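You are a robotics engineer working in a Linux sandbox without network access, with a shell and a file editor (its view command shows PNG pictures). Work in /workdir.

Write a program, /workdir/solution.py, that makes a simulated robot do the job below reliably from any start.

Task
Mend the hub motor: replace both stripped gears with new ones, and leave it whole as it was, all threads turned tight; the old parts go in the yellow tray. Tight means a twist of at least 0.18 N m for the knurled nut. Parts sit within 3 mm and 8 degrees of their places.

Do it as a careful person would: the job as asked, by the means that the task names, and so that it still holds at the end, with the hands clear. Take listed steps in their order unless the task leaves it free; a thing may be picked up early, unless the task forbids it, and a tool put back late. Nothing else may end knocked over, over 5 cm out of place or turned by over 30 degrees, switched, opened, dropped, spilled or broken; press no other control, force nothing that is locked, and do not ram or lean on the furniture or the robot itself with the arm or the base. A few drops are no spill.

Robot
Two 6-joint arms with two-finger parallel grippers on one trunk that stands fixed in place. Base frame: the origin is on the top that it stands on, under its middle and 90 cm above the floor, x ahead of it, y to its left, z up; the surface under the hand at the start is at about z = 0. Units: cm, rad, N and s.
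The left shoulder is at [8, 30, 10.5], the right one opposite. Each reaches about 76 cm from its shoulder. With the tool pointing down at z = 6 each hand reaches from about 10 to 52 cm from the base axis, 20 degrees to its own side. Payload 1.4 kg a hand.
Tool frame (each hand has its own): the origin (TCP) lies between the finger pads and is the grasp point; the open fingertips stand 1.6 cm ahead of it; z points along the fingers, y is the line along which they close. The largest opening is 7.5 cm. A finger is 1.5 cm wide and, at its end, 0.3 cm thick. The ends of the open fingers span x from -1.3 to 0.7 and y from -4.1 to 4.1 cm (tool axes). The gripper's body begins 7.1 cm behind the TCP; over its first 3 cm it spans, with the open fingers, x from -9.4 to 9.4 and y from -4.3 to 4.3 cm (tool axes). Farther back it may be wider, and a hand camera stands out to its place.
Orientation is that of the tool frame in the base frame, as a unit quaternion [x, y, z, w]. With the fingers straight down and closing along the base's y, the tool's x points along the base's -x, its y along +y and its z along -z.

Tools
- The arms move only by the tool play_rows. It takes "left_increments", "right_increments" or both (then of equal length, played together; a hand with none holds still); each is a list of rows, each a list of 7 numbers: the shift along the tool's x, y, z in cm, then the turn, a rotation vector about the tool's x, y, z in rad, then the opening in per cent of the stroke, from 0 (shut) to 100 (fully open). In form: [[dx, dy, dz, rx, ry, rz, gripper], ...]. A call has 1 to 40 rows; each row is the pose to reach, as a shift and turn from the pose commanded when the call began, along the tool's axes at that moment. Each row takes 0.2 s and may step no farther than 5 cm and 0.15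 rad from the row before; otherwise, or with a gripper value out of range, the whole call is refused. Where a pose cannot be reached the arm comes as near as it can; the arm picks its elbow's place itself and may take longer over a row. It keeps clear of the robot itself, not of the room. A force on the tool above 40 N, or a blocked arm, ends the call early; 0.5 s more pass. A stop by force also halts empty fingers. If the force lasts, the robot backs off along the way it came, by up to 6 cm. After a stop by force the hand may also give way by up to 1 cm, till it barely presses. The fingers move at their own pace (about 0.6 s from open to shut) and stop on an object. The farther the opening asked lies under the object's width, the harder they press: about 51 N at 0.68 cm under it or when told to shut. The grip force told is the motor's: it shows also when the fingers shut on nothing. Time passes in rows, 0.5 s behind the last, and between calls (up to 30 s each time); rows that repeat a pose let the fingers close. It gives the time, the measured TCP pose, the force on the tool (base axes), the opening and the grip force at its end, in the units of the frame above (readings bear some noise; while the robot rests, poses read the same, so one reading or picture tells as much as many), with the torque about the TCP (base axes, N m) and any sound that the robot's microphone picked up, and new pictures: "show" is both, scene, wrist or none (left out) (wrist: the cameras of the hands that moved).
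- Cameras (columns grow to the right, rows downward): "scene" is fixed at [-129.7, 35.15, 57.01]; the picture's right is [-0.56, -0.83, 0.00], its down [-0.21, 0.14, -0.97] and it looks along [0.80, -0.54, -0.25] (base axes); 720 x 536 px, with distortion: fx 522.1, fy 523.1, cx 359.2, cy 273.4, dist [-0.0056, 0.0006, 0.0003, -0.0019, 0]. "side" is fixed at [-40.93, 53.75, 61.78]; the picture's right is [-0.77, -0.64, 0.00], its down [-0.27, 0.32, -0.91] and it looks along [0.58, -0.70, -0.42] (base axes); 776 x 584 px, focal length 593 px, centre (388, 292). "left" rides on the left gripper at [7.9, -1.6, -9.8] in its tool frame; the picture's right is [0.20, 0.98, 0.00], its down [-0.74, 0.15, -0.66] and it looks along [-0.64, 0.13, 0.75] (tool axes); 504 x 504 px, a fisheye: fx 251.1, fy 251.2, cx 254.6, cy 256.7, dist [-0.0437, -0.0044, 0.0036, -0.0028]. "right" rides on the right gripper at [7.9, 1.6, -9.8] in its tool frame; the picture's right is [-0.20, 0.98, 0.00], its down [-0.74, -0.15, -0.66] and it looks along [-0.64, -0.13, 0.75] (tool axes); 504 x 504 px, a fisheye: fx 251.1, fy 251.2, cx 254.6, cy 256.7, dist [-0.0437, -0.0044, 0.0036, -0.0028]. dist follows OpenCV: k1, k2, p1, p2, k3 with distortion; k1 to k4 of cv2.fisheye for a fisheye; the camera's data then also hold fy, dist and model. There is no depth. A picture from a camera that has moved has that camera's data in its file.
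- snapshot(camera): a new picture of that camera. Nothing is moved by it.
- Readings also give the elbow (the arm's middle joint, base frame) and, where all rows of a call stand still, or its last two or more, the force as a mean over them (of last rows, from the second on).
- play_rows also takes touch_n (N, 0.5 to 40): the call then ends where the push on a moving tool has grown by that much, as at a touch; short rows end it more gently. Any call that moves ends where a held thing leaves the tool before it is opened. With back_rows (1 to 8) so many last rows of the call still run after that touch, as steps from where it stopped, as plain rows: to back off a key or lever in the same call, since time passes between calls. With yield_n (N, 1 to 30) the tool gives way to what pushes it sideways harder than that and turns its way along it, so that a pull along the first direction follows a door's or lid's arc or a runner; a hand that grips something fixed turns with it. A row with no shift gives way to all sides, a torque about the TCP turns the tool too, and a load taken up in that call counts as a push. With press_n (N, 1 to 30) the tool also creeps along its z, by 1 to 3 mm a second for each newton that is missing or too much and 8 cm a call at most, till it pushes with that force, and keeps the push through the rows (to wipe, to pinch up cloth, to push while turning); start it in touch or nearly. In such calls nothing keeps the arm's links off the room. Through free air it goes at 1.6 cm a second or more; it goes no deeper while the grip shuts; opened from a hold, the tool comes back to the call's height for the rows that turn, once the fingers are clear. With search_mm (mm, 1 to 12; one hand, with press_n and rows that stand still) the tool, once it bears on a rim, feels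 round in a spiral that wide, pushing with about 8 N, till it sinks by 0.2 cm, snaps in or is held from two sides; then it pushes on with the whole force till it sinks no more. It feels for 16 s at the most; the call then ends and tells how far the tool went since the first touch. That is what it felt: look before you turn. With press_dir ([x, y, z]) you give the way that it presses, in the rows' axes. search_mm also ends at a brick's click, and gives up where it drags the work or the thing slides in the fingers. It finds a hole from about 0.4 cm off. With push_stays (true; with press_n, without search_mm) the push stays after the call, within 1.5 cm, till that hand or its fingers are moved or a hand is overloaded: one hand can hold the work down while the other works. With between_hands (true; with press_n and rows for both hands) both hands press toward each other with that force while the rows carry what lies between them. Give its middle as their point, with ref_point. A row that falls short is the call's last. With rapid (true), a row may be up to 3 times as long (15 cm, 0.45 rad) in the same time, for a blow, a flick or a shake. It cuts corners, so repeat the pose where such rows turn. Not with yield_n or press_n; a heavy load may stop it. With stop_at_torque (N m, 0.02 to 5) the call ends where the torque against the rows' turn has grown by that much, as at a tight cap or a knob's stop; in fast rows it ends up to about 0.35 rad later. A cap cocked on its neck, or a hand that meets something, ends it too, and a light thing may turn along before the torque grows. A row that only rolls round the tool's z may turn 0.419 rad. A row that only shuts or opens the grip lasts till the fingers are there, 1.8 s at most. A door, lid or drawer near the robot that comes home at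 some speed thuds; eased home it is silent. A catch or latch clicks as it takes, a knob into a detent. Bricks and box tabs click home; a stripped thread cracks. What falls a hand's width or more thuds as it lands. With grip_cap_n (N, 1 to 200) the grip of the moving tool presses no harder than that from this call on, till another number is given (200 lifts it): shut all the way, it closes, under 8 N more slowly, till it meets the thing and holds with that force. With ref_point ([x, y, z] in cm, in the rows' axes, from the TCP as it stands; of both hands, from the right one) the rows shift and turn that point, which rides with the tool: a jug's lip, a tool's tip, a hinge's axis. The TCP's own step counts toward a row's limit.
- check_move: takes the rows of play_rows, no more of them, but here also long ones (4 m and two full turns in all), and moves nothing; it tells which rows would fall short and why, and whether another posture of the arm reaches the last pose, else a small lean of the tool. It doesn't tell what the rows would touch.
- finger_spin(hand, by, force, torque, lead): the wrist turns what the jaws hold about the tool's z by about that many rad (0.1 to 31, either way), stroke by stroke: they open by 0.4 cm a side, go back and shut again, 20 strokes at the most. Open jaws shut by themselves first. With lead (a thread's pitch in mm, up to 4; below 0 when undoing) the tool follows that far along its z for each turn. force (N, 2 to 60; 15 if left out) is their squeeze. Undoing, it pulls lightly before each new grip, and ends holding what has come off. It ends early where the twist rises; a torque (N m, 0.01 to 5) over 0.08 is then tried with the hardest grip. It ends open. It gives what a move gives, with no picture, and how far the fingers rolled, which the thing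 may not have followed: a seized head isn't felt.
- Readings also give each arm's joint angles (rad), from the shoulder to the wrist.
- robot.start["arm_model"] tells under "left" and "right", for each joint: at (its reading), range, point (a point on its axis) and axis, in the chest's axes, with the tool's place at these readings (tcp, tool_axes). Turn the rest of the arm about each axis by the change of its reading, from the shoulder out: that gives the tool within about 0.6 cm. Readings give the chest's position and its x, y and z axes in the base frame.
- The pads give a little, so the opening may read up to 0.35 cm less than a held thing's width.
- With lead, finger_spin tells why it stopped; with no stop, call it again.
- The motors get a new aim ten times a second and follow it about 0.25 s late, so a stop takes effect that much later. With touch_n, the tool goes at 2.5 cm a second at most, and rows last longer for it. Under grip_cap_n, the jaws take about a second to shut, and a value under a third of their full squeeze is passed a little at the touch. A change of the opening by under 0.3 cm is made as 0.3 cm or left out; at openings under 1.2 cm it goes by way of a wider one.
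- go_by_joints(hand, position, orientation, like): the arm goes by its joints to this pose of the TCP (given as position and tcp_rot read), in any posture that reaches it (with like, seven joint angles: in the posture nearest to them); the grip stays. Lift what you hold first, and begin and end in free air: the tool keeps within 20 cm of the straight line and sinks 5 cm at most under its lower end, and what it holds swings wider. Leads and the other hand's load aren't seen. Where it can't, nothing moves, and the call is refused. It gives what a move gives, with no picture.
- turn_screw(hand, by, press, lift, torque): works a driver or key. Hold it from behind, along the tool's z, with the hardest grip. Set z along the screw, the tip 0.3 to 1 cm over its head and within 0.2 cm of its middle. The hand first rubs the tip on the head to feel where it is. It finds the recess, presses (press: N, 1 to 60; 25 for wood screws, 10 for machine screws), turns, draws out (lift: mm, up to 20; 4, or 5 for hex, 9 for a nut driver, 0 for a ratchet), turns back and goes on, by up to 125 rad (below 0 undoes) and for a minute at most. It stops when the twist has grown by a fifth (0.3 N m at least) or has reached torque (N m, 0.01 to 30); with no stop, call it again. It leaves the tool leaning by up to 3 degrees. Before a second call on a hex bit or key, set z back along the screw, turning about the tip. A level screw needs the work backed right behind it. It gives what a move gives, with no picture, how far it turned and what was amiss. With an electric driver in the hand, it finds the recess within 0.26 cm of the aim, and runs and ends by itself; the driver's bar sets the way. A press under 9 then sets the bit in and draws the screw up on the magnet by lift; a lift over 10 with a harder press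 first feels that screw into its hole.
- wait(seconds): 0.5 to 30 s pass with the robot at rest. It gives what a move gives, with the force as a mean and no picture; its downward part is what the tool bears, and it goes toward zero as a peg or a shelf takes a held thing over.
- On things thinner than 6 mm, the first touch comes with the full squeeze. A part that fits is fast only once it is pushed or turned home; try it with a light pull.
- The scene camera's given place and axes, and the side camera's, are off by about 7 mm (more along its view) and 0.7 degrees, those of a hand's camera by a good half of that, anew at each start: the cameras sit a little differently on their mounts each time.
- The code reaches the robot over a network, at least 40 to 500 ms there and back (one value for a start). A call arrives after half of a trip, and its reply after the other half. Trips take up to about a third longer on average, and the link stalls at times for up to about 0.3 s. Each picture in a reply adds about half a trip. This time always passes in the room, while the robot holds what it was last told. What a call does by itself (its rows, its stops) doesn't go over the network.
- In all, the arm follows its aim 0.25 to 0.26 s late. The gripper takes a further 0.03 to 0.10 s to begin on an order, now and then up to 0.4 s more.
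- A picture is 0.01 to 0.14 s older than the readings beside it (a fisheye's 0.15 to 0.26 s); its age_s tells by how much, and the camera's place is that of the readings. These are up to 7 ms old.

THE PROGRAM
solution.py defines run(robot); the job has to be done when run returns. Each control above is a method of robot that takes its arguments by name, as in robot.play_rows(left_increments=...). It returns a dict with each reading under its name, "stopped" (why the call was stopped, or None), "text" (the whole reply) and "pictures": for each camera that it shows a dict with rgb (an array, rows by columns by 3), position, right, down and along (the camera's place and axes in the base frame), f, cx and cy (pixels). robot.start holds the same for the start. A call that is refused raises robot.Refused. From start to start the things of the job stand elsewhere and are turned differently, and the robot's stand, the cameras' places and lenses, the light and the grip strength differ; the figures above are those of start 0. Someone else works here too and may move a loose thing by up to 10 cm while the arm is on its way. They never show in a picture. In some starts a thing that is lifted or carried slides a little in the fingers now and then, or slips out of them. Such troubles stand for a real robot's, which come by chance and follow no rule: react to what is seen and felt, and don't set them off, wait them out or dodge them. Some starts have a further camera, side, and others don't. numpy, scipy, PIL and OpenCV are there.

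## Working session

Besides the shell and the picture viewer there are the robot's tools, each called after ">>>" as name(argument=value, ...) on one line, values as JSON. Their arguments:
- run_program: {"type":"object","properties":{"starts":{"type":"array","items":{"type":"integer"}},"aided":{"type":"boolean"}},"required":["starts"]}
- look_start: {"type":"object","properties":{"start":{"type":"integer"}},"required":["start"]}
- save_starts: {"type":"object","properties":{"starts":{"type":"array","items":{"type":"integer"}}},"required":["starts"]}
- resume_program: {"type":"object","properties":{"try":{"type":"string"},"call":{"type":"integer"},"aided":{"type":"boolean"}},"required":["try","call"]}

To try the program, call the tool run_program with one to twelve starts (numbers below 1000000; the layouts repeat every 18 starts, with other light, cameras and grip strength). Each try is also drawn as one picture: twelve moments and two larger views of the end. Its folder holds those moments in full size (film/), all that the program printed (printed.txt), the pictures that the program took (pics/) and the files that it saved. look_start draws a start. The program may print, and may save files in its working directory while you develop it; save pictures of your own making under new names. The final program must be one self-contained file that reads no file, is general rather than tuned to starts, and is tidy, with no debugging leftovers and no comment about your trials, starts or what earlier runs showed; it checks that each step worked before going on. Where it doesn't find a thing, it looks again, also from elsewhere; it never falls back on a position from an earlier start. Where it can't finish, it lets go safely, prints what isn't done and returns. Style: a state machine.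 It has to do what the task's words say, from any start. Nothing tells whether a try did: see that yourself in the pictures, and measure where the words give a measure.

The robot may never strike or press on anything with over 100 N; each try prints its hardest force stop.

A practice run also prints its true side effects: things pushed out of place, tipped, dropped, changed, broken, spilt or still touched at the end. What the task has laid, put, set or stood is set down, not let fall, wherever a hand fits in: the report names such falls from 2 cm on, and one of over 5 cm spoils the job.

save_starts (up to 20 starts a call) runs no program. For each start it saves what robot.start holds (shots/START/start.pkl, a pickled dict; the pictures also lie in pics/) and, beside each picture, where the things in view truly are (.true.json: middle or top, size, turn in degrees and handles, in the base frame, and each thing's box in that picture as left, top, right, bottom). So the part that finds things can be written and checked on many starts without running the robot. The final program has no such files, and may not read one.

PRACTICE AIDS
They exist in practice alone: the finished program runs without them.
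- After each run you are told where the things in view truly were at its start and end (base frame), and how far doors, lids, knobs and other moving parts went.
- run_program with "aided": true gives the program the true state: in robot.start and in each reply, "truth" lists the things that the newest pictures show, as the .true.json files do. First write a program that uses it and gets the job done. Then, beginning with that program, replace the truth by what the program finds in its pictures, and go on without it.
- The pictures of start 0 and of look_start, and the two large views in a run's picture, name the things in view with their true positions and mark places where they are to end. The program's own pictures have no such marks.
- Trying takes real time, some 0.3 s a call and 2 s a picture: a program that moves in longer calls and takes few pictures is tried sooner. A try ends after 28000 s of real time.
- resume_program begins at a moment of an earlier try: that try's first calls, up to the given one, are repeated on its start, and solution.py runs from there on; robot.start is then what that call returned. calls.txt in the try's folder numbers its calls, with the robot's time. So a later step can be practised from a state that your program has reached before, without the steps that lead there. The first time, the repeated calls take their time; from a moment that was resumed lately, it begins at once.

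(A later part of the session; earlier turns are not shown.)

>>> run_program(starts=[200,201,202,203,204,205,206,207,208,209,210,211])

```text
start 200: the program ran to its end; ended at 862 s after 471 calls; force stops 0; side effects: none; picture: runs/032_start200/film.png
truly, at the start (base frame, cm): planet gear middle [22.1, 16.7, 2.2], turned 19.0 degrees; planet gear middle [30.6, 15.6, 2.2], turned -65.0 degrees; motor cover middle [31.8, 6.3, 8.6], turned -90.0 degrees; seal spacer middle [31.8, 6.3, 10.9], turned -90.0 degrees; knurled nut middle [31.8, 6.3, 11.9], turned -90.0 degrees; yellow tray top [36.2, -21.1, 1.6], turned -90.0 degrees; scrap tray middle [36.2, -21.1, 2.7], turned -90.0 degrees; crimp press sliding table middle [54.0, -36.0, 3.8], slid to 12.0 (shut 0.0, open 12.0); wheel hub bearing middle [32.0, -47.0, 4.1], slid to 0.0 (shut 0.0, open 0.7); programmer start button middle [56.0, -18.2, 4.8], slid to -0.0 (shut 0.0, open 0.3); wheel hub middle [32.0, -47.0, 1.9], turned 0.0 degrees; motor shell middle [31.8, 6.3, 7.3], turned -90.0 degrees; programmer speed limit dial middle [59.5, -12.2, 6.6], turned to 0.0 degrees (shut 0.0, open 120.0); crimp press ram middle [66.5, -36.0, 16.7], slid to -0.0 (shut 0.0, open 3.6); pack charger mode dial middle [58.8, 25.3, 7.4], turned to 0.0 degrees (shut 0.0, open 120.0); pack charger start button middle [57.7, 18.3, 6.2], slid to -0.0 (shut 0.0, open 0.3)
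truly, at the end (base frame, cm): planet gear middle [34.4, 7.7, 6.4], turned 89.0 degrees; planet gear middle [29.2, 7.8, 6.4], turned -143.0 degrees; motor cover middle [31.7, 6.4, 8.6], turned -90.0 degrees; seal spacer middle [31.8, 6.3, 10.9], turned -91.0 degrees; knurled nut middle [31.8, 6.3, 11.9], turned -109.0 degrees; stripped gear middle [36.5, -19.5, 2.6], turned -12.0 degrees; stripped gear middle [36.4, -24.7, 2.6], turned -88.0 degrees; yellow tray top [36.1, -21.1, 1.6], turned -90.0 degrees; wheel hub bearing middle [32.0, -47.0, 4.1], slid to 0.0 (shut 0.0, open 0.7); wheel hub middle [32.0, -47.0, 1.9], turned 0.0 degrees; scrap tray middle [36.1, -21.1, 2.7], turned -90.0 degrees; wheel hub bearing middle [26.0, -56.0, 4.1], slid to 0.0 (shut 0.0, open 0.7); crimp press sliding table middle [54.0, -36.0, 3.8], slid to 12.0 (shut 0.0, open 12.0); wheel hub middle [26.0, -56.0, 1.9], turned 0.0 degrees; motor shell middle [31.8, 6.3, 7.3], turned -91.0 degrees; pack charger mode dial middle [58.8, 25.3, 7.4], turned to 0.0 degrees (shut 0.0, open 120.0)
truly, parts that move: crimp press sliding table slides from 0 (shut) to 120 (open) mm: 120 at the start, 120 to 120 on the way, 120 at the end; wheel hub bearing slides from 0 (shut) to 7 (open) mm: 0 at the start, 0 to 0 on the way, 0 at the end; programmer start button slides from 0 (shut) to 3 (open) mm: -0 at the start, -0 to -0 on the way, -0 at the end; programmer speed limit dial turns from 0 (shut) to 120 (open) degrees: 0 at the start, 0 to 0 on the way, 0 at the end; crimp press ram slides from 0 (shut) to 36 (open) mm: -0 at the start, -0 to -0 on the way, -0 at the end; pack charger mode dial turns from 0 (shut) to 120 (open) degrees: 0 at the start, 0 to 0 on the way, 0 at the end; pack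 charger start button slides from 0 (shut) to 3 (open) mm: -0 at the start, -0 to -0 on the way, -0 at the end; load tester load button slides from 0 (shut) to 3 (open) mm: -0 at the start, -0 to -0 on the way, -0 at the end
The motor is mended.

start 201: the program ran to its end; ended at 1005 s after 492 calls; force stops 0; side effects: none; picture: runs/032_start201/film.png
truly, at the start (base frame, cm): planet gear middle [21.1, 20.7, 2.2], turned -162.0 degrees; planet gear middle [29.2, 16.6, 2.2], turned 6.0 degrees; motor cover middle [31.8, 6.3, 8.6], turned -90.0 degrees; seal spacer middle [31.8, 6.3, 10.9], turned -90.0 degrees; knurled nut middle [31.8, 6.3, 11.9], turned -90.0 degrees; yellow tray top [36.2, -21.1, 1.6], turned -90.0 degrees; scrap tray middle [36.2, -21.1, 2.7], turned -90.0 degrees; crimp press sliding table middle [54.0, -36.0, 3.8], slid to 12.0 (shut 0.0, open 12.0); wheel hub bearing middle [32.0, -47.0, 4.1], slid to 0.0 (shut 0.0, open 0.7); wheel hub middle [32.0, -47.0, 1.9], turned 0.0 degrees; motor shell middle [31.8, 6.3, 7.3], turned -90.0 degrees; crimp press ram middle [66.5, -36.0, 16.7], slid to -0.0 (shut 0.0, open 3.6); pack charger mode dial middle [58.8, 25.3, 7.4], turned to 0.0 degrees (shut 0.0, open 120.0); pack charger start button middle [57.7, 18.3, 6.2], slid to -0.0 (shut 0.0, open 0.3); wheel hub bearing middle [26.0, -56.0, 4.1], slid to 0.0 (shut 0.0, open 0.7); motor leaflet middle [48.2, 3.0, 14.9], turned -90.0 degrees
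truly, at the end (base frame, cm): planet gear middle [29.1, 7.8, 6.4], turned -170.0 degrees; planet gear middle [34.3, 7.7, 6.4], turned 38.0 degrees; motor cover middle [31.7, 6.4, 8.6], turned -87.0 degrees; seal spacer middle [31.7, 6.4, 10.9], turned -91.0 degrees; knurled nut middle [31.8, 6.3, 11.9], turned -110.0 degrees; stripped gear middle [36.5, -19.9, 2.6], turned 24.0 degrees; stripped gear middle [36.9, -24.5, 2.6], turned -78.0 degrees; yellow tray top [36.2, -21.1, 1.6], turned -90.0 degrees; wheel hub bearing middle [32.0, -47.0, 4.1], slid to 0.0 (shut 0.0, open 0.7); wheel hub middle [32.0, -47.0, 1.9], turned 0.0 degrees; scrap tray middle [36.2, -21.1, 2.7], turned -90.0 degrees; wheel hub bearing middle [26.0, -56.0, 4.1], slid to 0.0 (shut 0.0, open 0.7); crimp press sliding table middle [54.0, -36.0, 3.8], slid to 12.0 (shut 0.0, open 12.0); wheel hub middle [26.0, -56.0, 1.9], turned 0.0 degrees; motor shell middle [31.8, 6.3, 7.3], turned -91.0 degrees; pack charger mode dial middle [58.8, 25.3, 7.4], turned to 0.0 degrees (shut 0.0, open 120.0)
truly, parts that move: crimp press sliding table slides from 0 (shut) to 120 (open) mm: 120 at the start, 120 to 120 on the way, 120 at the end; wheel hub bearing slides from 0 (shut) to 7 (open) mm: 0 at the start, 0 to 0 on the way, 0 at the end; crimp press ram slides from 0 (shut) to 36 (open) mm: -0 at the start, -0 to -0 on the way, -0 at the end; pack charger mode dial turns from 0 (shut) to 120 (open) degrees: 0 at the start, 0 to 0 on the way, 0 at the end; pack charger start button slides from 0 (shut) to 3 (open) mm: -0 at the start, -0 to -0 on the way, -0 at the end; load tester load button slides from 0 (shut) to 3 (open) mm: -0 at the start, -0 to -0 on the way, -0 at the end; service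 bench left top drawer slides from 0 (shut) to 368 (open) mm: 0 at the start, 0 to 0 on the way, 0 at the end; bearing press sliding table slides from 0 (shut) to 120 (open) mm: 120 at the start, 120 to 120 on the way, 120 at the end
The motor is mended.

start 202: the program ran to its end; ended at 1004 s after 482 calls; force stops 0; side effects: none; picture: runs/032_start202/film.png
truly, at the start (base frame, cm): planet gear middle [25.3, 23.1, 2.2], turned 157.0 degrees; planet gear middle [36.9, 17.4, 2.2], turned -56.0 degrees; motor cover middle [31.8, 6.3, 8.6], turned -90.0 degrees; seal spacer middle [31.8, 6.3, 10.9], turned -90.0 degrees; knurled nut middle [31.8, 6.3, 11.9], turned -90.0 degrees; yellow tray top [36.2, -21.1, 1.6], turned -90.0 degrees; scrap tray middle [36.2, -21.1, 2.7], turned -90.0 degrees; crimp press sliding table middle [54.0, -36.0, 3.8], slid to 12.0 (shut 0.0, open 12.0); wheel hub bearing middle [32.0, -47.0, 4.1], slid to 0.0 (shut 0.0, open 0.7); wheel hub middle [32.0, -47.0, 1.9], turned 0.0 degrees; motor shell middle [31.8, 6.3, 7.3], turned -90.0 degrees; crimp press ram middle [66.5, -36.0, 16.7], slid to -0.0 (shut 0.0, open 3.6); pack charger mode dial middle [58.8, 25.3, 7.4], turned to 0.0 degrees (shut 0.0, open 120.0); wheel hub bearing middle [26.0, -56.0, 4.1], slid to 0.0 (shut 0.0, open 0.7); motor leaflet middle [48.2, 3.0, 14.9], turned -90.0 degrees; motor repair board middle [31.4, -1.9, 1.4], turned -90.0 degrees
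truly, at the end (base frame, cm): planet gear middle [34.4, 7.7, 6.4], turned 38.0 degrees; motor cover middle [31.7, 6.4, 8.6], turned -90.0 degrees; seal spacer middle [31.7, 6.3, 10.9], turned -92.0 degrees; knurled nut middle [31.8, 6.3, 11.9], turned -110.0 degrees; stripped gear middle [37.0, -20.4, 2.6], turned -28.0 degrees; stripped gear middle [35.1, -25.3, 2.6], turned -78.0 degrees; yellow tray top [36.2, -21.1, 1.6], turned -90.0 degrees; wheel hub bearing middle [32.0, -47.0, 4.1], slid to 0.0 (shut 0.0, open 0.7); wheel hub middle [32.0, -47.0, 1.9], turned 0.0 degrees; scrap tray middle [36.2, -21.1, 2.7], turned -90.0 degrees; wheel hub bearing middle [26.0, -56.0, 4.1], slid to 0.0 (shut 0.0, open 0.7); crimp press sliding table middle [54.0, -36.0, 3.8], slid to 12.0 (shut 0.0, open 12.0); wheel hub middle [26.0, -56.0, 1.9], turned 0.0 degrees; motor shell middle [31.8, 6.3, 7.3], turned -91.0 degrees; pack charger mode dial middle [58.8, 25.3, 7.4], turned to 0.0 degrees (shut 0.0, open 120.0); motor leaflet middle [48.2, 3.0, 14.9], turned -90.0 degrees
truly, parts that move: crimp press sliding table slides from 0 (shut) to 120 (open) mm: 120 at the start, 120 to 120 on the way, 120 at the end; wheel hub bearing slides from 0 (shut) to 7 (open) mm: 0 at the start, 0 to 0 on the way, 0 at the end; crimp press ram slides from 0 (shut) to 36 (open) mm: -0 at the start, -0 to -0 on the way, -0 at the end; pack charger mode dial turns from 0 (shut) to 120 (open) degrees: 0 at the start, 0 to 0 on the way, 0 at the end; bearing press sliding table slides from 0 (shut) to 120 (open) mm: 120 at the start, 120 to 120 on the way, 120 at the end; service bench left top drawer slides from 0 (shut) to 368 (open) mm: 0 at the start, 0 to 0 on the way, 0 at the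 end; load tester load button slides from 0 (shut) to 3 (open) mm: -0 at the start, -0 to -0 on the way, -0 at the end; pack charger start button slides from 0 (shut) to 3 (open) mm: -0 at the start, -0 to -0 on the way, -0 at the end
Setback: the nut is not where it was
The motor is mended.

start 203: the program ran to its end; ended at 873 s after 472 calls; force stops 0; side effects: none; picture: runs/032_start203/film.png
truly, at the start (base frame, cm): planet gear middle [19.8, 9.1, 2.0], turned 83.0 degrees; planet gear middle [24.0, 21.2, 2.2], turned -46.0 degrees; motor cover middle [31.8, 6.3, 8.6], turned -90.0 degrees; seal spacer middle [31.8, 6.3, 10.9], turned -90.0 degrees; knurled nut middle [31.8, 6.3, 11.9], turned -90.0 degrees; yellow tray top [36.2, -21.1, 1.6], turned -90.0 degrees; scrap tray middle [36.2, -21.1, 2.7], turned -90.0 degrees; crimp press sliding table middle [54.0, -36.0, 3.8], slid to 12.0 (shut 0.0, open 12.0); wheel hub bearing middle [32.0, -47.0, 4.1], slid to 0.0 (shut 0.0, open 0.7); wheel hub middle [32.0, -47.0, 1.9], turned 0.0 degrees; motor shell middle [31.8, 6.3, 7.3], turned -90.0 degrees; crimp press ram middle [66.5, -36.0, 16.7], slid to -0.0 (shut 0.0, open 3.6); pack charger mode dial middle [58.8, 25.3, 7.4], turned to 0.0 degrees (shut 0.0, open 120.0); wheel hub bearing middle [26.0, -56.0, 4.1], slid to 0.0 (shut 0.0, open 0.7); wheel hub middle [26.0, -56.0, 1.9], turned 0.0 degrees; motor repair board middle [31.4, -1.9, 1.4], turned -90.0 degrees
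truly, at the end (base frame, cm): planet gear middle [29.2, 7.8, 6.4], turned 65.0 degrees; motor cover middle [31.7, 6.2, 8.6], turned -92.0 degrees; seal spacer middle [31.7, 6.2, 10.9], turned -91.0 degrees; knurled nut middle [31.8, 6.3, 11.9], turned -112.0 degrees; stripped gear middle [36.9, -19.8, 2.6], turned 25.0 degrees; stripped gear middle [35.7, -25.2, 2.6], turned -76.0 degrees; yellow tray top [36.2, -21.1, 1.6], turned -90.0 degrees; wheel hub bearing middle [32.0, -47.0, 4.1], slid to 0.0 (shut 0.0, open 0.7); wheel hub middle [32.0, -47.0, 1.9], turned 0.0 degrees; scrap tray middle [36.2, -21.1, 2.7], turned -90.0 degrees; wheel hub bearing middle [26.0, -56.0, 4.1], slid to 0.0 (shut 0.0, open 0.7); crimp press sliding table middle [54.0, -36.0, 3.8], slid to 12.0 (shut 0.0, open 12.0); motor shell middle [31.8, 6.3, 7.3], turned -91.0 degrees; wheel hub middle [26.0, -56.0, 1.9], turned 0.0 degrees; pack charger mode dial middle [58.8, 25.3, 7.4], turned to 0.0 degrees (shut 0.0, open 120.0); motor leaflet middle [48.2, 3.0, 14.9], turned -90.0 degrees
truly, parts that move: crimp press sliding table slides from 0 (shut) to 120 (open) mm: 120 at the start, 120 to 120 on the way, 120 at the end; wheel hub bearing slides from 0 (shut) to 7 (open) mm: 0 at the start, 0 to 0 on the way, 0 at the end; crimp press ram slides from 0 (shut) to 36 (open) mm: -0 at the start, -0 to -0 on the way, -0 at the end; pack charger mode dial turns from 0 (shut) to 120 (open) degrees: 0 at the start, 0 to 0 on the way, 0 at the end; bearing press sliding table slides from 0 (shut) to 120 (open) mm: 120 at the start, 120 to 120 on the way, 120 at the end; load tester load button slides from 0 (shut) to 3 (open) mm: -0 at the start, -0 to -0 on the way, -0 at the end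; pack charger start button slides from 0 (shut) to 3 (open) mm: -0 at the start, -0 to -0 on the way, -0 at the end; crimp press lever turns from 0 (shut) to 75 (open) degrees: -0 at the start, -0 to -0 on the way, -0 at the end
The motor is mended.

start 204: the program ran to its end; ended at 930 s after 457 calls; force stops 0; side effects: none; picture: runs/032_start204/film.png
truly, at the start (base frame, cm): planet gear middle [26.5, 15.7, 2.2], turned -17.0 degrees; planet gear middle [33.8, 16.4, 2.2], turned -93.0 degrees; motor cover middle [31.8, 6.3, 8.6], turned -90.0 degrees; seal spacer middle [31.8, 6.3, 10.9], turned -90.0 degrees; knurled nut middle [31.8, 6.3, 11.9], turned -90.0 degrees; yellow tray top [36.2, -21.1, 1.6], turned -90.0 degrees; scrap tray middle [36.2, -21.1, 2.7], turned -90.0 degrees; crimp press sliding table middle [54.0, -36.0, 3.8], slid to 12.0 (shut 0.0, open 12.0); wheel hub bearing middle [32.0, -47.0, 4.1], slid to 0.0 (shut 0.0, open 0.7); programmer start button middle [56.0, -18.2, 4.8], slid to -0.0 (shut 0.0, open 0.3); wheel hub middle [32.0, -47.0, 1.9], turned 0.0 degrees; motor shell middle [31.8, 6.3, 7.3], turned -90.0 degrees; programmer speed limit dial middle [59.5, -12.2, 6.6], turned to 0.0 degrees (shut 0.0, open 120.0); crimp press ram middle [66.5, -36.0, 16.7], slid to -0.0 (shut 0.0, open 3.6); pack charger mode dial middle [58.8, 25.3, 7.4], turned to 0.0 degrees (shut 0.0, open 120.0); pack charger start button middle [57.7, 18.3, 6.2], slid to -0.0 (shut 0.0, open 0.3)
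truly, at the end (base frame, cm): planet gear middle [34.4, 7.7, 6.4], turned -12.0 degrees; planet gear middle [29.2, 7.8, 6.4], turned -119.0 degrees; motor cover middle [31.7, 6.3, 8.6], turned -94.0 degrees; seal spacer middle [31.8, 6.2, 10.9], turned -91.0 degrees; knurled nut middle [31.8, 6.3, 11.9], turned -68.0 degrees; stripped gear middle [36.3, -20.0, 2.6], turned 24.0 degrees; stripped gear middle [37.3, -24.6, 2.6], turned -81.0 degrees; yellow tray top [36.2, -21.3, 1.6], turned -90.0 degrees; wheel hub bearing middle [32.0, -47.0, 4.1], slid to 0.0 (shut 0.0, open 0.7); wheel hub middle [32.0, -47.0, 1.9], turned 0.0 degrees; scrap tray middle [36.2, -21.3, 2.7], turned -90.0 degrees; crimp press sliding table middle [54.0, -36.0, 3.8], slid to 12.0 (shut 0.0, open 12.0); wheel hub bearing middle [26.0, -56.0, 4.1], slid to 0.0 (shut 0.0, open 0.7); motor shell middle [31.8, 6.3, 7.3], turned -91.0 degrees; wheel hub middle [26.0, -56.0, 1.9], turned 0.0 degrees; pack charger mode dial middle [58.8, 25.3, 7.4], turned to 0.0 degrees (shut 0.0, open 120.0)
truly, parts that move: crimp press sliding table slides from 0 (shut) to 120 (open) mm: 120 at the start, 120 to 120 on the way, 120 at the end; wheel hub bearing slides from 0 (shut) to 7 (open) mm: 0 at the start, 0 to 0 on the way, 0 at the end; programmer start button slides from 0 (shut) to 3 (open) mm: -0 at the start, -0 to -0 on the way, -0 at the end; programmer speed limit dial turns from 0 (shut) to 120 (open) degrees: 0 at the start, 0 to 0 on the way, 0 at the end; crimp press ram slides from 0 (shut) to 36 (open) mm: -0 at the start, -0 to -0 on the way, -0 at the end; pack charger mode dial turns from 0 (shut) to 120 (open) degrees: 0 at the start, 0 to 0 on the way, 0 at the end; pack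 charger start button slides from 0 (shut) to 3 (open) mm: -0 at the start, -0 to -0 on the way, -0 at the end; load tester load button slides from 0 (shut) to 3 (open) mm: -0 at the start, -0 to -0 on the way, -0 at the end
The motor is mended.

start 205: the program ran to its end; ended at 1053 s after 484 calls; force stops 0; side effects: none; picture: runs/032_start205/film.png
truly, at the start (base frame, cm): planet gear middle [21.3, 17.7, 2.2], turned -176.0 degrees; planet gear middle [29.6, 26.1, 1.0], turned -55.0 degrees; motor cover middle [31.8, 6.3, 8.6], turned -90.0 degrees; seal spacer middle [31.8, 6.3, 10.9], turned -90.0 degrees; knurled nut middle [31.8, 6.3, 11.9], turned -90.0 degrees; yellow tray top [36.2, -21.1, 1.6], turned -90.0 degrees; scrap tray middle [36.2, -21.1, 2.7], turned -90.0 degrees; crimp press sliding table middle [54.0, -36.0, 3.8], slid to 12.0 (shut 0.0, open 12.0); wheel hub bearing middle [32.0, -47.0, 4.1], slid to 0.0 (shut 0.0, open 0.7); wheel hub middle [32.0, -47.0, 1.9], turned 0.0 degrees; motor shell middle [31.8, 6.3, 7.3], turned -90.0 degrees; programmer speed limit dial middle [59.5, -12.2, 6.6], turned to 0.0 degrees (shut 0.0, open 120.0); crimp press ram middle [66.5, -36.0, 16.7], slid to -0.0 (shut 0.0, open 3.6); pack charger mode dial middle [58.8, 25.3, 7.4], turned to 0.0 degrees (shut 0.0, open 120.0); wheel hub bearing middle [26.0, -56.0, 4.1], slid to 0.0 (shut 0.0, open 0.7); motor leaflet middle [48.2, 3.0, 14.9], turned -90.0 degrees
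truly, at the end (base frame, cm): planet gear middle [34.4, 7.7, 6.4], turned -116.0 degrees; planet gear middle [29.2, 7.9, 6.4], turned -91.0 degrees; motor cover middle [31.7, 6.3, 8.6], turned -91.0 degrees; seal spacer middle [31.7, 6.3, 10.9], turned -92.0 degrees; knurled nut middle [31.8, 6.3, 11.9], turned -107.0 degrees; stripped gear middle [37.3, -19.7, 2.6], turned 16.0 degrees; stripped gear middle [36.2, -24.6, 2.6], turned -70.0 degrees; yellow tray top [36.2, -21.1, 1.6], turned -90.0 degrees; wheel hub bearing middle [32.0, -47.0, 4.1], slid to 0.0 (shut 0.0, open 0.7); wheel hub middle [32.0, -47.0, 1.9], turned 0.0 degrees; scrap tray middle [36.2, -21.1, 2.7], turned -90.0 degrees; wheel hub bearing middle [26.0, -56.0, 4.1], slid to 0.0 (shut 0.0, open 0.7); crimp press sliding table middle [54.0, -36.0, 3.8], slid to 12.0 (shut 0.0, open 12.0); motor shell middle [31.8, 6.3, 7.3], turned -91.0 degrees; wheel hub middle [26.0, -56.0, 1.9], turned 0.0 degrees; pack charger mode dial middle [58.8, 25.3, 7.4], turned to 0.0 degrees (shut 0.0, open 120.0)
truly, parts that move: crimp press sliding table slides from 0 (shut) to 120 (open) mm: 120 at the start, 120 to 120 on the way, 120 at the end; wheel hub bearing slides from 0 (shut) to 7 (open) mm: 0 at the start, 0 to 0 on the way, 0 at the end; programmer speed limit dial turns from 0 (shut) to 120 (open) degrees: 0 at the start, 0 to 0 on the way, 0 at the end; crimp press ram slides from 0 (shut) to 36 (open) mm: -0 at the start, -0 to -0 on the way, -0 at the end; pack charger mode dial turns from 0 (shut) to 120 (open) degrees: 0 at the start, 0 to 0 on the way, 0 at the end; load tester load button slides from 0 (shut) to 3 (open) mm: -0 at the start, -0 to -0 on the way, -0 at the end; bearing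 press sliding table slides from 0 (shut) to 120 (open) mm: 120 at the start, 120 to 120 on the way, 120 at the end; service bench left top drawer slides from 0 (shut) to 368 (open) mm: 0 at the start, 0 to 0 on the way, 0 at the end
Setback: the spacer is not where it was
The motor is mended.

start 206: the program ran to its end; ended at 852 s after 451 calls; force stops 0; side effects: none; picture: runs/032_start206/film.png
truly, at the start (base frame, cm): planet gear middle [22.2, 21.5, 2.2], turned -32.0 degrees; planet gear middle [30.2, 16.7, 2.2], turned -76.0 degrees; motor cover middle [31.8, 6.3, 8.6], turned -90.0 degrees; seal spacer middle [31.8, 6.3, 10.9], turned -90.0 degrees; knurled nut middle [31.8, 6.3, 11.9], turned -90.0 degrees; yellow tray top [36.2, -21.1, 1.6], turned -90.0 degrees; scrap tray middle [36.2, -21.1, 2.7], turned -90.0 degrees; crimp press sliding table middle [54.0, -36.0, 3.8], slid to 12.0 (shut 0.0, open 12.0); wheel hub bearing middle [32.0, -47.0, 4.1], slid to 0.0 (shut 0.0, open 0.7); programmer start button middle [56.0, -18.2, 4.8], slid to -0.0 (shut 0.0, open 0.3); wheel hub middle [32.0, -47.0, 1.9], turned 0.0 degrees; motor shell middle [31.8, 6.3, 7.3], turned -90.0 degrees; programmer speed limit dial middle [59.5, -12.2, 6.6], turned to 0.0 degrees (shut 0.0, open 120.0); crimp press ram middle [66.5, -36.0, 16.7], slid to -0.0 (shut 0.0, open 3.6); pack charger mode dial middle [58.8, 25.3, 7.4], turned to 0.0 degrees (shut 0.0, open 120.0); pack charger start button middle [57.7, 18.3, 6.2], slid to -0.0 (shut 0.0, open 0.3)
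truly, at the end (base frame, cm): planet gear middle [34.4, 7.7, 6.4], turned 12.0 degrees; planet gear middle [29.2, 7.9, 6.4], turned -116.0 degrees; motor cover middle [31.7, 6.3, 8.6], turned -91.0 degrees; seal spacer middle [31.7, 6.3, 10.9], turned -91.0 degrees; knurled nut middle [31.8, 6.3, 11.9], turned -69.0 degrees; stripped gear middle [37.0, -20.7, 2.6], turned -4.0 degrees; stripped gear middle [35.3, -24.5, 2.6], turned -74.0 degrees; yellow tray top [36.2, -21.1, 1.6], turned -90.0 degrees; wheel hub bearing middle [32.0, -47.0, 4.1], slid to 0.0 (shut 0.0, open 0.7); wheel hub middle [32.0, -47.0, 1.9], turned 0.0 degrees; scrap tray middle [36.2, -21.1, 2.7], turned -90.0 degrees; wheel hub bearing middle [26.0, -56.0, 4.1], slid to 0.0 (shut 0.0, open 0.7); crimp press sliding table middle [54.0, -36.0, 3.8], slid to 12.0 (shut 0.0, open 12.0); motor shell middle [31.8, 6.3, 7.3], turned -91.0 degrees; wheel hub middle [26.0, -56.0, 1.9], turned 0.0 degrees; pack charger mode dial middle [58.8, 25.3, 7.4], turned to 0.0 degrees (shut 0.0, open 120.0)
truly, parts that move: crimp press sliding table slides from 0 (shut) to 120 (open) mm: 120 at the start, 120 to 120 on the way, 120 at the end; wheel hub bearing slides from 0 (shut) to 7 (open) mm: 0 at the start, 0 to 0 on the way, 0 at the end; programmer start button slides from 0 (shut) to 3 (open) mm: -0 at the start, -0 to -0 on the way, -0 at the end; programmer speed limit dial turns from 0 (shut) to 120 (open) degrees: 0 at the start, 0 to 0 on the way, 0 at the end; crimp press ram slides from 0 (shut) to 36 (open) mm: -0 at the start, -0 to -0 on the way, -0 at the end; pack charger mode dial turns from 0 (shut) to 120 (open) degrees: 0 at the start, 0 to 0 on the way, 0 at the end; pack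 charger start button slides from 0 (shut) to 3 (open) mm: -0 at the start, -0 to -0 on the way, -0 at the end; load tester load button slides from 0 (shut) to 3 (open) mm: -0 at the start, -0 to -0 on the way, -0 at the end
The motor is mended.

start 207: the program ran to its end; ended at 924 s after 505 calls; force stops 0; side effects: none; picture: runs/032_start207/film.png
truly, at the start (base frame, cm): planet gear middle [25.8, 26.2, 1.0], turned 134.0 degrees; planet gear middle [21.6, 16.1, 2.2], turned 41.0 degrees; motor cover middle [31.8, 6.3, 8.6], turned -90.0 degrees; seal spacer middle [31.8, 6.3, 10.9], turned -90.0 degrees; knurled nut middle [31.8, 6.3, 11.9], turned -90.0 degrees; yellow tray top [36.2, -21.1, 1.6], turned -90.0 degrees; scrap tray middle [36.2, -21.1, 2.7], turned -90.0 degrees; crimp press sliding table middle [54.0, -36.0, 3.8], slid to 12.0 (shut 0.0, open 12.0); wheel hub bearing middle [32.0, -47.0, 4.1], slid to 0.0 (shut 0.0, open 0.7); wheel hub middle [32.0, -47.0, 1.9], turned 0.0 degrees; motor shell middle [31.8, 6.3, 7.3], turned -90.0 degrees; programmer speed limit dial middle [59.5, -12.2, 6.6], turned to 0.0 degrees (shut 0.0, open 120.0); crimp press ram middle [66.5, -36.0, 16.7], slid to -0.0 (shut 0.0, open 3.6); pack charger mode dial middle [58.8, 25.3, 7.4], turned to 0.0 degrees (shut 0.0, open 120.0); wheel hub bearing middle [26.0, -56.0, 4.1], slid to 0.0 (shut 0.0, open 0.7); motor leaflet middle [48.2, 3.0, 14.9], turned -90.0 degrees
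truly, at the end (base frame, cm): planet gear middle [29.2, 7.9, 6.4], turned 115.0 degrees; planet gear middle [34.4, 7.7, 6.4], turned 115.0 degrees; motor cover middle [31.7, 6.3, 8.6], turned -97.0 degrees; seal spacer middle [31.7, 6.3, 10.9], turned -93.0 degrees; knurled nut middle [31.8, 6.3, 11.9], turned -109.0 degrees; stripped gear middle [37.3, -20.6, 2.6], turned -7.0 degrees; stripped gear middle [35.9, -25.5, 2.6], turned -81.0 degrees; yellow tray top [36.2, -21.1, 1.6], turned -90.0 degrees; wheel hub bearing middle [32.0, -47.0, 4.1], slid to 0.0 (shut 0.0, open 0.7); wheel hub middle [32.0, -47.0, 1.9], turned 0.0 degrees; scrap tray middle [36.2, -21.1, 2.7], turned -90.0 degrees; wheel hub bearing middle [26.0, -56.0, 4.1], slid to 0.0 (shut 0.0, open 0.7); crimp press sliding table middle [54.0, -36.0, 3.8], slid to 12.0 (shut 0.0, open 12.0); wheel hub middle [26.0, -56.0, 1.9], turned 0.0 degrees; motor shell middle [31.8, 6.3, 7.3], turned -91.0 degrees; pack charger mode dial middle [58.8, 25.3, 7.4], turned to 0.0 degrees (shut 0.0, open 120.0)
truly, parts that move: crimp press sliding table slides from 0 (shut) to 120 (open) mm: 120 at the start, 120 to 120 on the way, 120 at the end; wheel hub bearing slides from 0 (shut) to 7 (open) mm: 0 at the start, 0 to 0 on the way, 0 at the end; programmer speed limit dial turns from 0 (shut) to 120 (open) degrees: 0 at the start, 0 to 0 on the way, 0 at the end; crimp press ram slides from 0 (shut) to 36 (open) mm: -0 at the start, -0 to -0 on the way, -0 at the end; pack charger mode dial turns from 0 (shut) to 120 (open) degrees: 0 at the start, 0 to 0 on the way, 0 at the end; load tester load button slides from 0 (shut) to 3 (open) mm: -0 at the start, -0 to -0 on the way, -0 at the end; bearing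 press sliding table slides from 0 (shut) to 120 (open) mm: 120 at the start, 120 to 120 on the way, 120 at the end; service bench left top drawer slides from 0 (shut) to 368 (open) mm: 0 at the start, 0 to 0 on the way, 0 at the end
Setback: the spacer is not where it was
The motor is mended.

start 208: the program ran to its end; ended at 960 s after 501 calls; force stops 0; side effects: none; picture: runs/032_start208/film.png
truly, at the start (base frame, cm): planet gear middle [24.3, 21.3, 2.2], turned -12.0 degrees; planet gear middle [30.4, 20.7, 2.2], turned 175.0 degrees; motor cover middle [31.8, 6.3, 8.6], turned -90.0 degrees; seal spacer middle [31.8, 6.3, 10.9], turned -90.0 degrees; knurled nut middle [31.8, 6.3, 11.9], turned -90.0 degrees; yellow tray top [36.2, -21.1, 1.6], turned -90.0 degrees; scrap tray middle [36.2, -21.1, 2.7], turned -90.0 degrees; crimp press sliding table middle [54.0, -36.0, 3.8], slid to 12.0 (shut 0.0, open 12.0); wheel hub bearing middle [32.0, -47.0, 4.1], slid to 0.0 (shut 0.0, open 0.7); programmer start button middle [56.0, -18.2, 4.8], slid to -0.0 (shut 0.0, open 0.3); wheel hub middle [32.0, -47.0, 1.9], turned 0.0 degrees; motor shell middle [31.8, 6.3, 7.3], turned -90.0 degrees; programmer speed limit dial middle [59.5, -12.2, 6.6], turned to 0.0 degrees (shut 0.0, open 120.0); crimp press ram middle [66.5, -36.0, 16.7], slid to -0.0 (shut 0.0, open 3.6); pack charger mode dial middle [58.8, 25.3, 7.4], turned to 0.0 degrees (shut 0.0, open 120.0); pack charger start button middle [57.7, 18.3, 6.2], slid to -0.0 (shut 0.0, open 0.3)
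truly, at the end (base frame, cm): planet gear middle [29.2, 7.8, 6.4], turned -16.0 degrees; planet gear middle [34.4, 7.8, 6.4], turned -143.0 degrees; motor cover middle [31.7, 6.4, 8.6], turned -91.0 degrees; seal spacer middle [31.7, 6.3, 10.9], turned -82.0 degrees; knurled nut middle [31.8, 6.3, 11.9], turned -106.0 degrees; stripped gear middle [36.8, -19.1, 2.6], turned 25.0 degrees; stripped gear middle [37.0, -24.7, 2.6], turned -78.0 degrees; yellow tray top [36.2, -21.1, 1.6], turned -90.0 degrees; wheel hub bearing middle [32.0, -47.0, 4.1], slid to 0.0 (shut 0.0, open 0.7); wheel hub middle [32.0, -47.0, 1.9], turned 0.0 degrees; scrap tray middle [36.2, -21.1, 2.7], turned -90.0 degrees; wheel hub bearing middle [26.0, -56.0, 4.1], slid to 0.0 (shut 0.0, open 0.7); crimp press sliding table middle [54.0, -36.0, 3.8], slid to 12.0 (shut 0.0, open 12.0); motor shell middle [31.8, 6.3, 7.3], turned -91.0 degrees; wheel hub middle [26.0, -56.0, 1.9], turned 0.0 degrees; pack charger mode dial middle [58.8, 25.3, 7.4], turned to 0.0 degrees (shut 0.0, open 120.0)
truly, parts that move: crimp press sliding table slides from 0 (shut) to 120 (open) mm: 120 at the start, 120 to 120 on the way, 120 at the end; wheel hub bearing slides from 0 (shut) to 7 (open) mm: 0 at the start, 0 to 0 on the way, 0 at the end; programmer start button slides from 0 (shut) to 3 (open) mm: -0 at the start, -0 to -0 on the way, -0 at the end; programmer speed limit dial turns from 0 (shut) to 120 (open) degrees: 0 at the start, 0 to 0 on the way, 0 at the end; crimp press ram slides from 0 (shut) to 36 (open) mm: -0 at the start, -0 to -0 on the way, -0 at the end; pack charger mode dial turns from 0 (shut) to 120 (open) degrees: 0 at the start, 0 to 0 on the way, 0 at the end; pack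 charger start button slides from 0 (shut) to 3 (open) mm: -0 at the start, -0 to -0 on the way, -0 at the end; load tester load button slides from 0 (shut) to 3 (open) mm: -0 at the start, -0 to -0 on the way, -0 at the end
Setback: the spacer is not where it was
The motor is mended.

start 209: the program ran to its end; ended at 981 s after 474 calls; force stops 0; side effects: none; picture: runs/032_start209/film.png
truly, at the start (base frame, cm): planet gear middle [25.9, 22.0, 2.2], turned 172.0 degrees; planet gear middle [20.8, 12.4, 2.2], turned -65.0 degrees; motor cover middle [31.8, 6.3, 8.6], turned -90.0 degrees; seal spacer middle [31.8, 6.3, 10.9], turned -90.0 degrees; knurled nut middle [31.8, 6.3, 11.9], turned -90.0 degrees; yellow tray top [36.2, -21.1, 1.6], turned -90.0 degrees; scrap tray middle [36.2, -21.1, 2.7], turned -90.0 degrees; crimp press sliding table middle [54.0, -36.0, 3.8], slid to 12.0 (shut 0.0, open 12.0); wheel hub bearing middle [32.0, -47.0, 4.1], slid to 0.0 (shut 0.0, open 0.7); wheel hub middle [32.0, -47.0, 1.9], turned 0.0 degrees; motor shell middle [31.8, 6.3, 7.3], turned -90.0 degrees; crimp press ram middle [66.5, -36.0, 16.7], slid to -0.0 (shut 0.0, open 3.6); pack charger mode dial middle [58.8, 25.3, 7.4], turned to 0.0 degrees (shut 0.0, open 120.0); wheel hub bearing middle [26.0, -56.0, 4.1], slid to 0.0 (shut 0.0, open 0.7); wheel hub middle [26.0, -56.0, 1.9], turned 0.0 degrees; motor repair board middle [31.4, -1.9, 1.4], turned -90.0 degrees
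truly, at the end (base frame, cm): planet gear middle [34.4, 7.8, 6.4], turned -142.0 degrees; planet gear middle [29.2, 7.8, 6.4], turned -65.0 degrees; motor cover middle [31.9, 6.3, 8.6], turned -92.0 degrees; seal spacer middle [31.8, 6.2, 10.9], turned -86.0 degrees; knurled nut middle [31.8, 6.3, 11.9], turned -116.0 degrees; stripped gear middle [37.9, -19.9, 2.6], turned -1.0 degrees; stripped gear middle [35.2, -24.7, 2.6], turned -87.0 degrees; yellow tray top [36.2, -21.1, 1.6], turned -90.0 degrees; wheel hub bearing middle [32.0, -47.0, 4.1], slid to 0.0 (shut 0.0, open 0.7); wheel hub middle [32.0, -47.0, 1.9], turned 0.0 degrees; scrap tray middle [36.2, -21.1, 2.7], turned -90.0 degrees; wheel hub bearing middle [26.0, -56.0, 4.1], slid to 0.0 (shut 0.0, open 0.7); crimp press sliding table middle [54.0, -36.0, 3.8], slid to 12.0 (shut 0.0, open 12.0); motor shell middle [31.8, 6.3, 7.3], turned -91.0 degrees; wheel hub middle [26.0, -56.0, 1.9], turned 0.0 degrees; motor leaflet middle [48.2, 3.0, 14.9], turned -90.0 degrees
truly, parts that move: crimp press sliding table slides from 0 (shut) to 120 (open) mm: 120 at the start, 120 to 120 on the way, 120 at the end; wheel hub bearing slides from 0 (shut) to 7 (open) mm: 0 at the start, 0 to 0 on the way, 0 at the end; crimp press ram slides from 0 (shut) to 36 (open) mm: -0 at the start, -0 to -0 on the way, -0 at the end; pack charger mode dial turns from 0 (shut) to 120 (open) degrees: 0 at the start, 0 to 0 on the way, 0 at the end; service bench left top drawer slides from 0 (shut) to 368 (open) mm: 0 at the start, 0 to 0 on the way, 0 at the end; bearing press sliding table slides from 0 (shut) to 120 (open) mm: 120 at the start, 120 to 120 on the way, 120 at the end; load tester load button slides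 from 0 (shut) to 3 (open) mm: -0 at the start, -0 to -0 on the way, -0 at the end; pack charger start button slides from 0 (shut) to 3 (open) mm: -0 at the start, -0 to -0 on the way, -0 at the end
The motor is mended.

start 210: the program ran to its end; ended at 889 s after 465 calls; force stops 0; side effects: none; picture: runs/032_start210/film.png
truly, at the start (base frame, cm): planet gear middle [28.2, 21.2, 2.2], turned 176.0 degrees; planet gear middle [38.0, 15.8, 2.2], turned -102.0 degrees; motor cover middle [31.8, 6.3, 8.6], turned -90.0 degrees; seal spacer middle [31.8, 6.3, 10.9], turned -90.0 degrees; knurled nut middle [31.8, 6.3, 11.9], turned -90.0 degrees; yellow tray top [36.2, -21.1, 1.6], turned -90.0 degrees; scrap tray middle [36.2, -21.1, 2.7], turned -90.0 degrees; crimp press sliding table middle [54.0, -36.0, 3.8], slid to 12.0 (shut 0.0, open 12.0); wheel hub bearing middle [32.0, -47.0, 4.1], slid to 0.0 (shut 0.0, open 0.7); wheel hub middle [32.0, -47.0, 1.9], turned 0.0 degrees; motor shell middle [31.8, 6.3, 7.3], turned -90.0 degrees; programmer speed limit dial middle [59.5, -12.2, 6.6], turned to 0.0 degrees (shut 0.0, open 120.0); crimp press ram middle [66.5, -36.0, 16.7], slid to -0.0 (shut 0.0, open 3.6); pack charger mode dial middle [58.8, 25.3, 7.4], turned to 0.0 degrees (shut 0.0, open 120.0); wheel hub bearing middle [26.0, -56.0, 4.1], slid to 0.0 (shut 0.0, open 0.7); motor leaflet middle [48.2, 3.0, 14.9], turned -90.0 degrees
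truly, at the end (base frame, cm): planet gear middle [29.2, 7.8, 6.4], turned 168.0 degrees; planet gear middle [34.4, 7.7, 6.4], turned 12.0 degrees; motor cover middle [31.7, 6.3, 8.6], turned -90.0 degrees; seal spacer middle [31.7, 6.2, 10.9], turned -91.0 degrees; knurled nut middle [31.8, 6.3, 11.9], turned -98.0 degrees; stripped gear middle [36.5, -19.4, 2.6], turned 25.0 degrees; stripped gear middle [36.7, -24.3, 2.6], turned -76.0 degrees; yellow tray top [36.2, -21.1, 1.6], turned -90.0 degrees; wheel hub bearing middle [32.0, -47.0, 4.1], slid to 0.0 (shut 0.0, open 0.7); wheel hub middle [32.0, -47.0, 1.9], turned 0.0 degrees; scrap tray middle [36.2, -21.1, 2.7], turned -90.0 degrees; wheel hub bearing middle [26.0, -56.0, 4.1], slid to 0.0 (shut 0.0, open 0.7); crimp press sliding table middle [54.0, -36.0, 3.8], slid to 12.0 (shut 0.0, open 12.0); wheel hub middle [26.0, -56.0, 1.9], turned 0.0 degrees; motor shell middle [31.8, 6.3, 7.3], turned -91.0 degrees; pack charger mode dial middle [58.8, 25.3, 7.4], turned to 0.0 degrees (shut 0.0, open 120.0)
truly, parts that move: crimp press sliding table slides from 0 (shut) to 120 (open) mm: 120 at the start, 120 to 120 on the way, 120 at the end; wheel hub bearing slides from 0 (shut) to 7 (open) mm: 0 at the start, 0 to 0 on the way, 0 at the end; programmer speed limit dial turns from 0 (shut) to 120 (open) degrees: 0 at the start, 0 to 0 on the way, 0 at the end; crimp press ram slides from 0 (shut) to 36 (open) mm: -0 at the start, -0 to -0 on the way, -0 at the end; pack charger mode dial turns from 0 (shut) to 120 (open) degrees: 0 at the start, 0 to 0 on the way, 0 at the end; load tester load button slides from 0 (shut) to 3 (open) mm: -0 at the start, -0 to -0 on the way, -0 at the end; pack charger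 start button slides from 0 (shut) to 3 (open) mm: -0 at the start, -0 to -0 on the way, -0 at the end; bearing press sliding table slides from 0 (shut) to 120 (open) mm: 120 at the start, 120 to 120 on the way, 120 at the end
The motor is mended.

start 211: the program ran to its end; ended at 911 s after 494 calls; force stops 0; side effects: none; picture: runs/032_start211/film.png
truly, at the start (base frame, cm): planet gear middle [27.4, 26.4, 1.0], turned -144.0 degrees; planet gear middle [37.7, 16.9, 2.2], turned 33.0 degrees; motor cover middle [31.8, 6.3, 8.6], turned -90.0 degrees; seal spacer middle [31.8, 6.3, 10.9], turned -90.0 degrees; knurled nut middle [31.8, 6.3, 11.9], turned -90.0 degrees; yellow tray top [36.2, -21.1, 1.6], turned -90.0 degrees; scrap tray middle [36.2, -21.1, 2.7], turned -90.0 degrees; crimp press sliding table middle [54.0, -36.0, 3.8], slid to 12.0 (shut 0.0, open 12.0); wheel hub bearing middle [32.0, -47.0, 4.1], slid to 0.0 (shut 0.0, open 0.7); wheel hub middle [32.0, -47.0, 1.9], turned 0.0 degrees; motor shell middle [31.8, 6.3, 7.3], turned -90.0 degrees; programmer speed limit dial middle [59.5, -12.2, 6.6], turned to 0.0 degrees (shut 0.0, open 120.0); crimp press ram middle [66.5, -36.0, 16.7], slid to -0.0 (shut 0.0, open 3.6); pack charger mode dial middle [58.8, 25.3, 7.4], turned to 0.0 degrees (shut 0.0, open 120.0); pack charger start button middle [57.7, 18.3, 6.2], slid to -0.0 (shut 0.0, open 0.3); wheel hub bearing middle [26.0, -56.0, 4.1], slid to 0.0 (shut 0.0, open 0.7)
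truly, at the end (base frame, cm): planet gear middle [34.3, 7.8, 6.4], turned 141.0 degrees; motor cover middle [31.7, 6.3, 8.6], turned -93.0 degrees; seal spacer middle [31.7, 6.3, 10.9], turned -90.0 degrees; knurled nut middle [31.8, 6.3, 11.9], turned -136.0 degrees; stripped gear middle [36.7, -19.6, 2.6], turned 22.0 degrees; stripped gear middle [37.5, -24.6, 2.6], turned -67.0 degrees; yellow tray top [36.2, -21.1, 1.6], turned -90.0 degrees; wheel hub bearing middle [32.0, -47.0, 4.1], slid to 0.0 (shut 0.0, open 0.7); wheel hub middle [32.0, -47.0, 1.9], turned 0.0 degrees; scrap tray middle [36.2, -21.1, 2.7], turned -90.0 degrees; wheel hub bearing middle [26.0, -56.0, 4.1], slid to 0.0 (shut 0.0, open 0.7); crimp press sliding table middle [54.0, -36.0, 3.8], slid to 12.0 (shut 0.0, open 12.0); motor shell middle [31.8, 6.3, 7.3], turned -91.0 degrees; wheel hub middle [26.0, -56.0, 1.9], turned 0.0 degrees; pack charger mode dial middle [58.8, 25.3, 7.4], turned to 0.0 degrees (shut 0.0, open 120.0); pack charger start button middle [57.7, 18.3, 6.2], slid to -0.0 (shut 0.0, open 0.3)
truly, parts that move: crimp press sliding table slides from 0 (shut) to 120 (open) mm: 120 at the start, 120 to 120 on the way, 120 at the end; wheel hub bearing slides from 0 (shut) to 7 (open) mm: 0 at the start, 0 to 0 on the way, 0 at the end; programmer speed limit dial turns from 0 (shut) to 120 (open) degrees: 0 at the start, 0 to 0 on the way, 0 at the end; crimp press ram slides from 0 (shut) to 36 (open) mm: -0 at the start, -0 to -0 on the way, -0 at the end; pack charger mode dial turns from 0 (shut) to 120 (open) degrees: 0 at the start, 0 to 0 on the way, 0 at the end; pack charger start button slides from 0 (shut) to 3 (open) mm: -0 at the start, -0 to -0 on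 the way, -0 at the end; load tester load button slides from 0 (shut) to 3 (open) mm: -0 at the start, -0 to -0 on the way, -0 at the end; bearing press sliding table slides from 0 (shut) to 120 (open) mm: 120 at the start, 120 to 120 on the way, 120 at the end
Setback: the nut is not where it was
The motor is mended.
```

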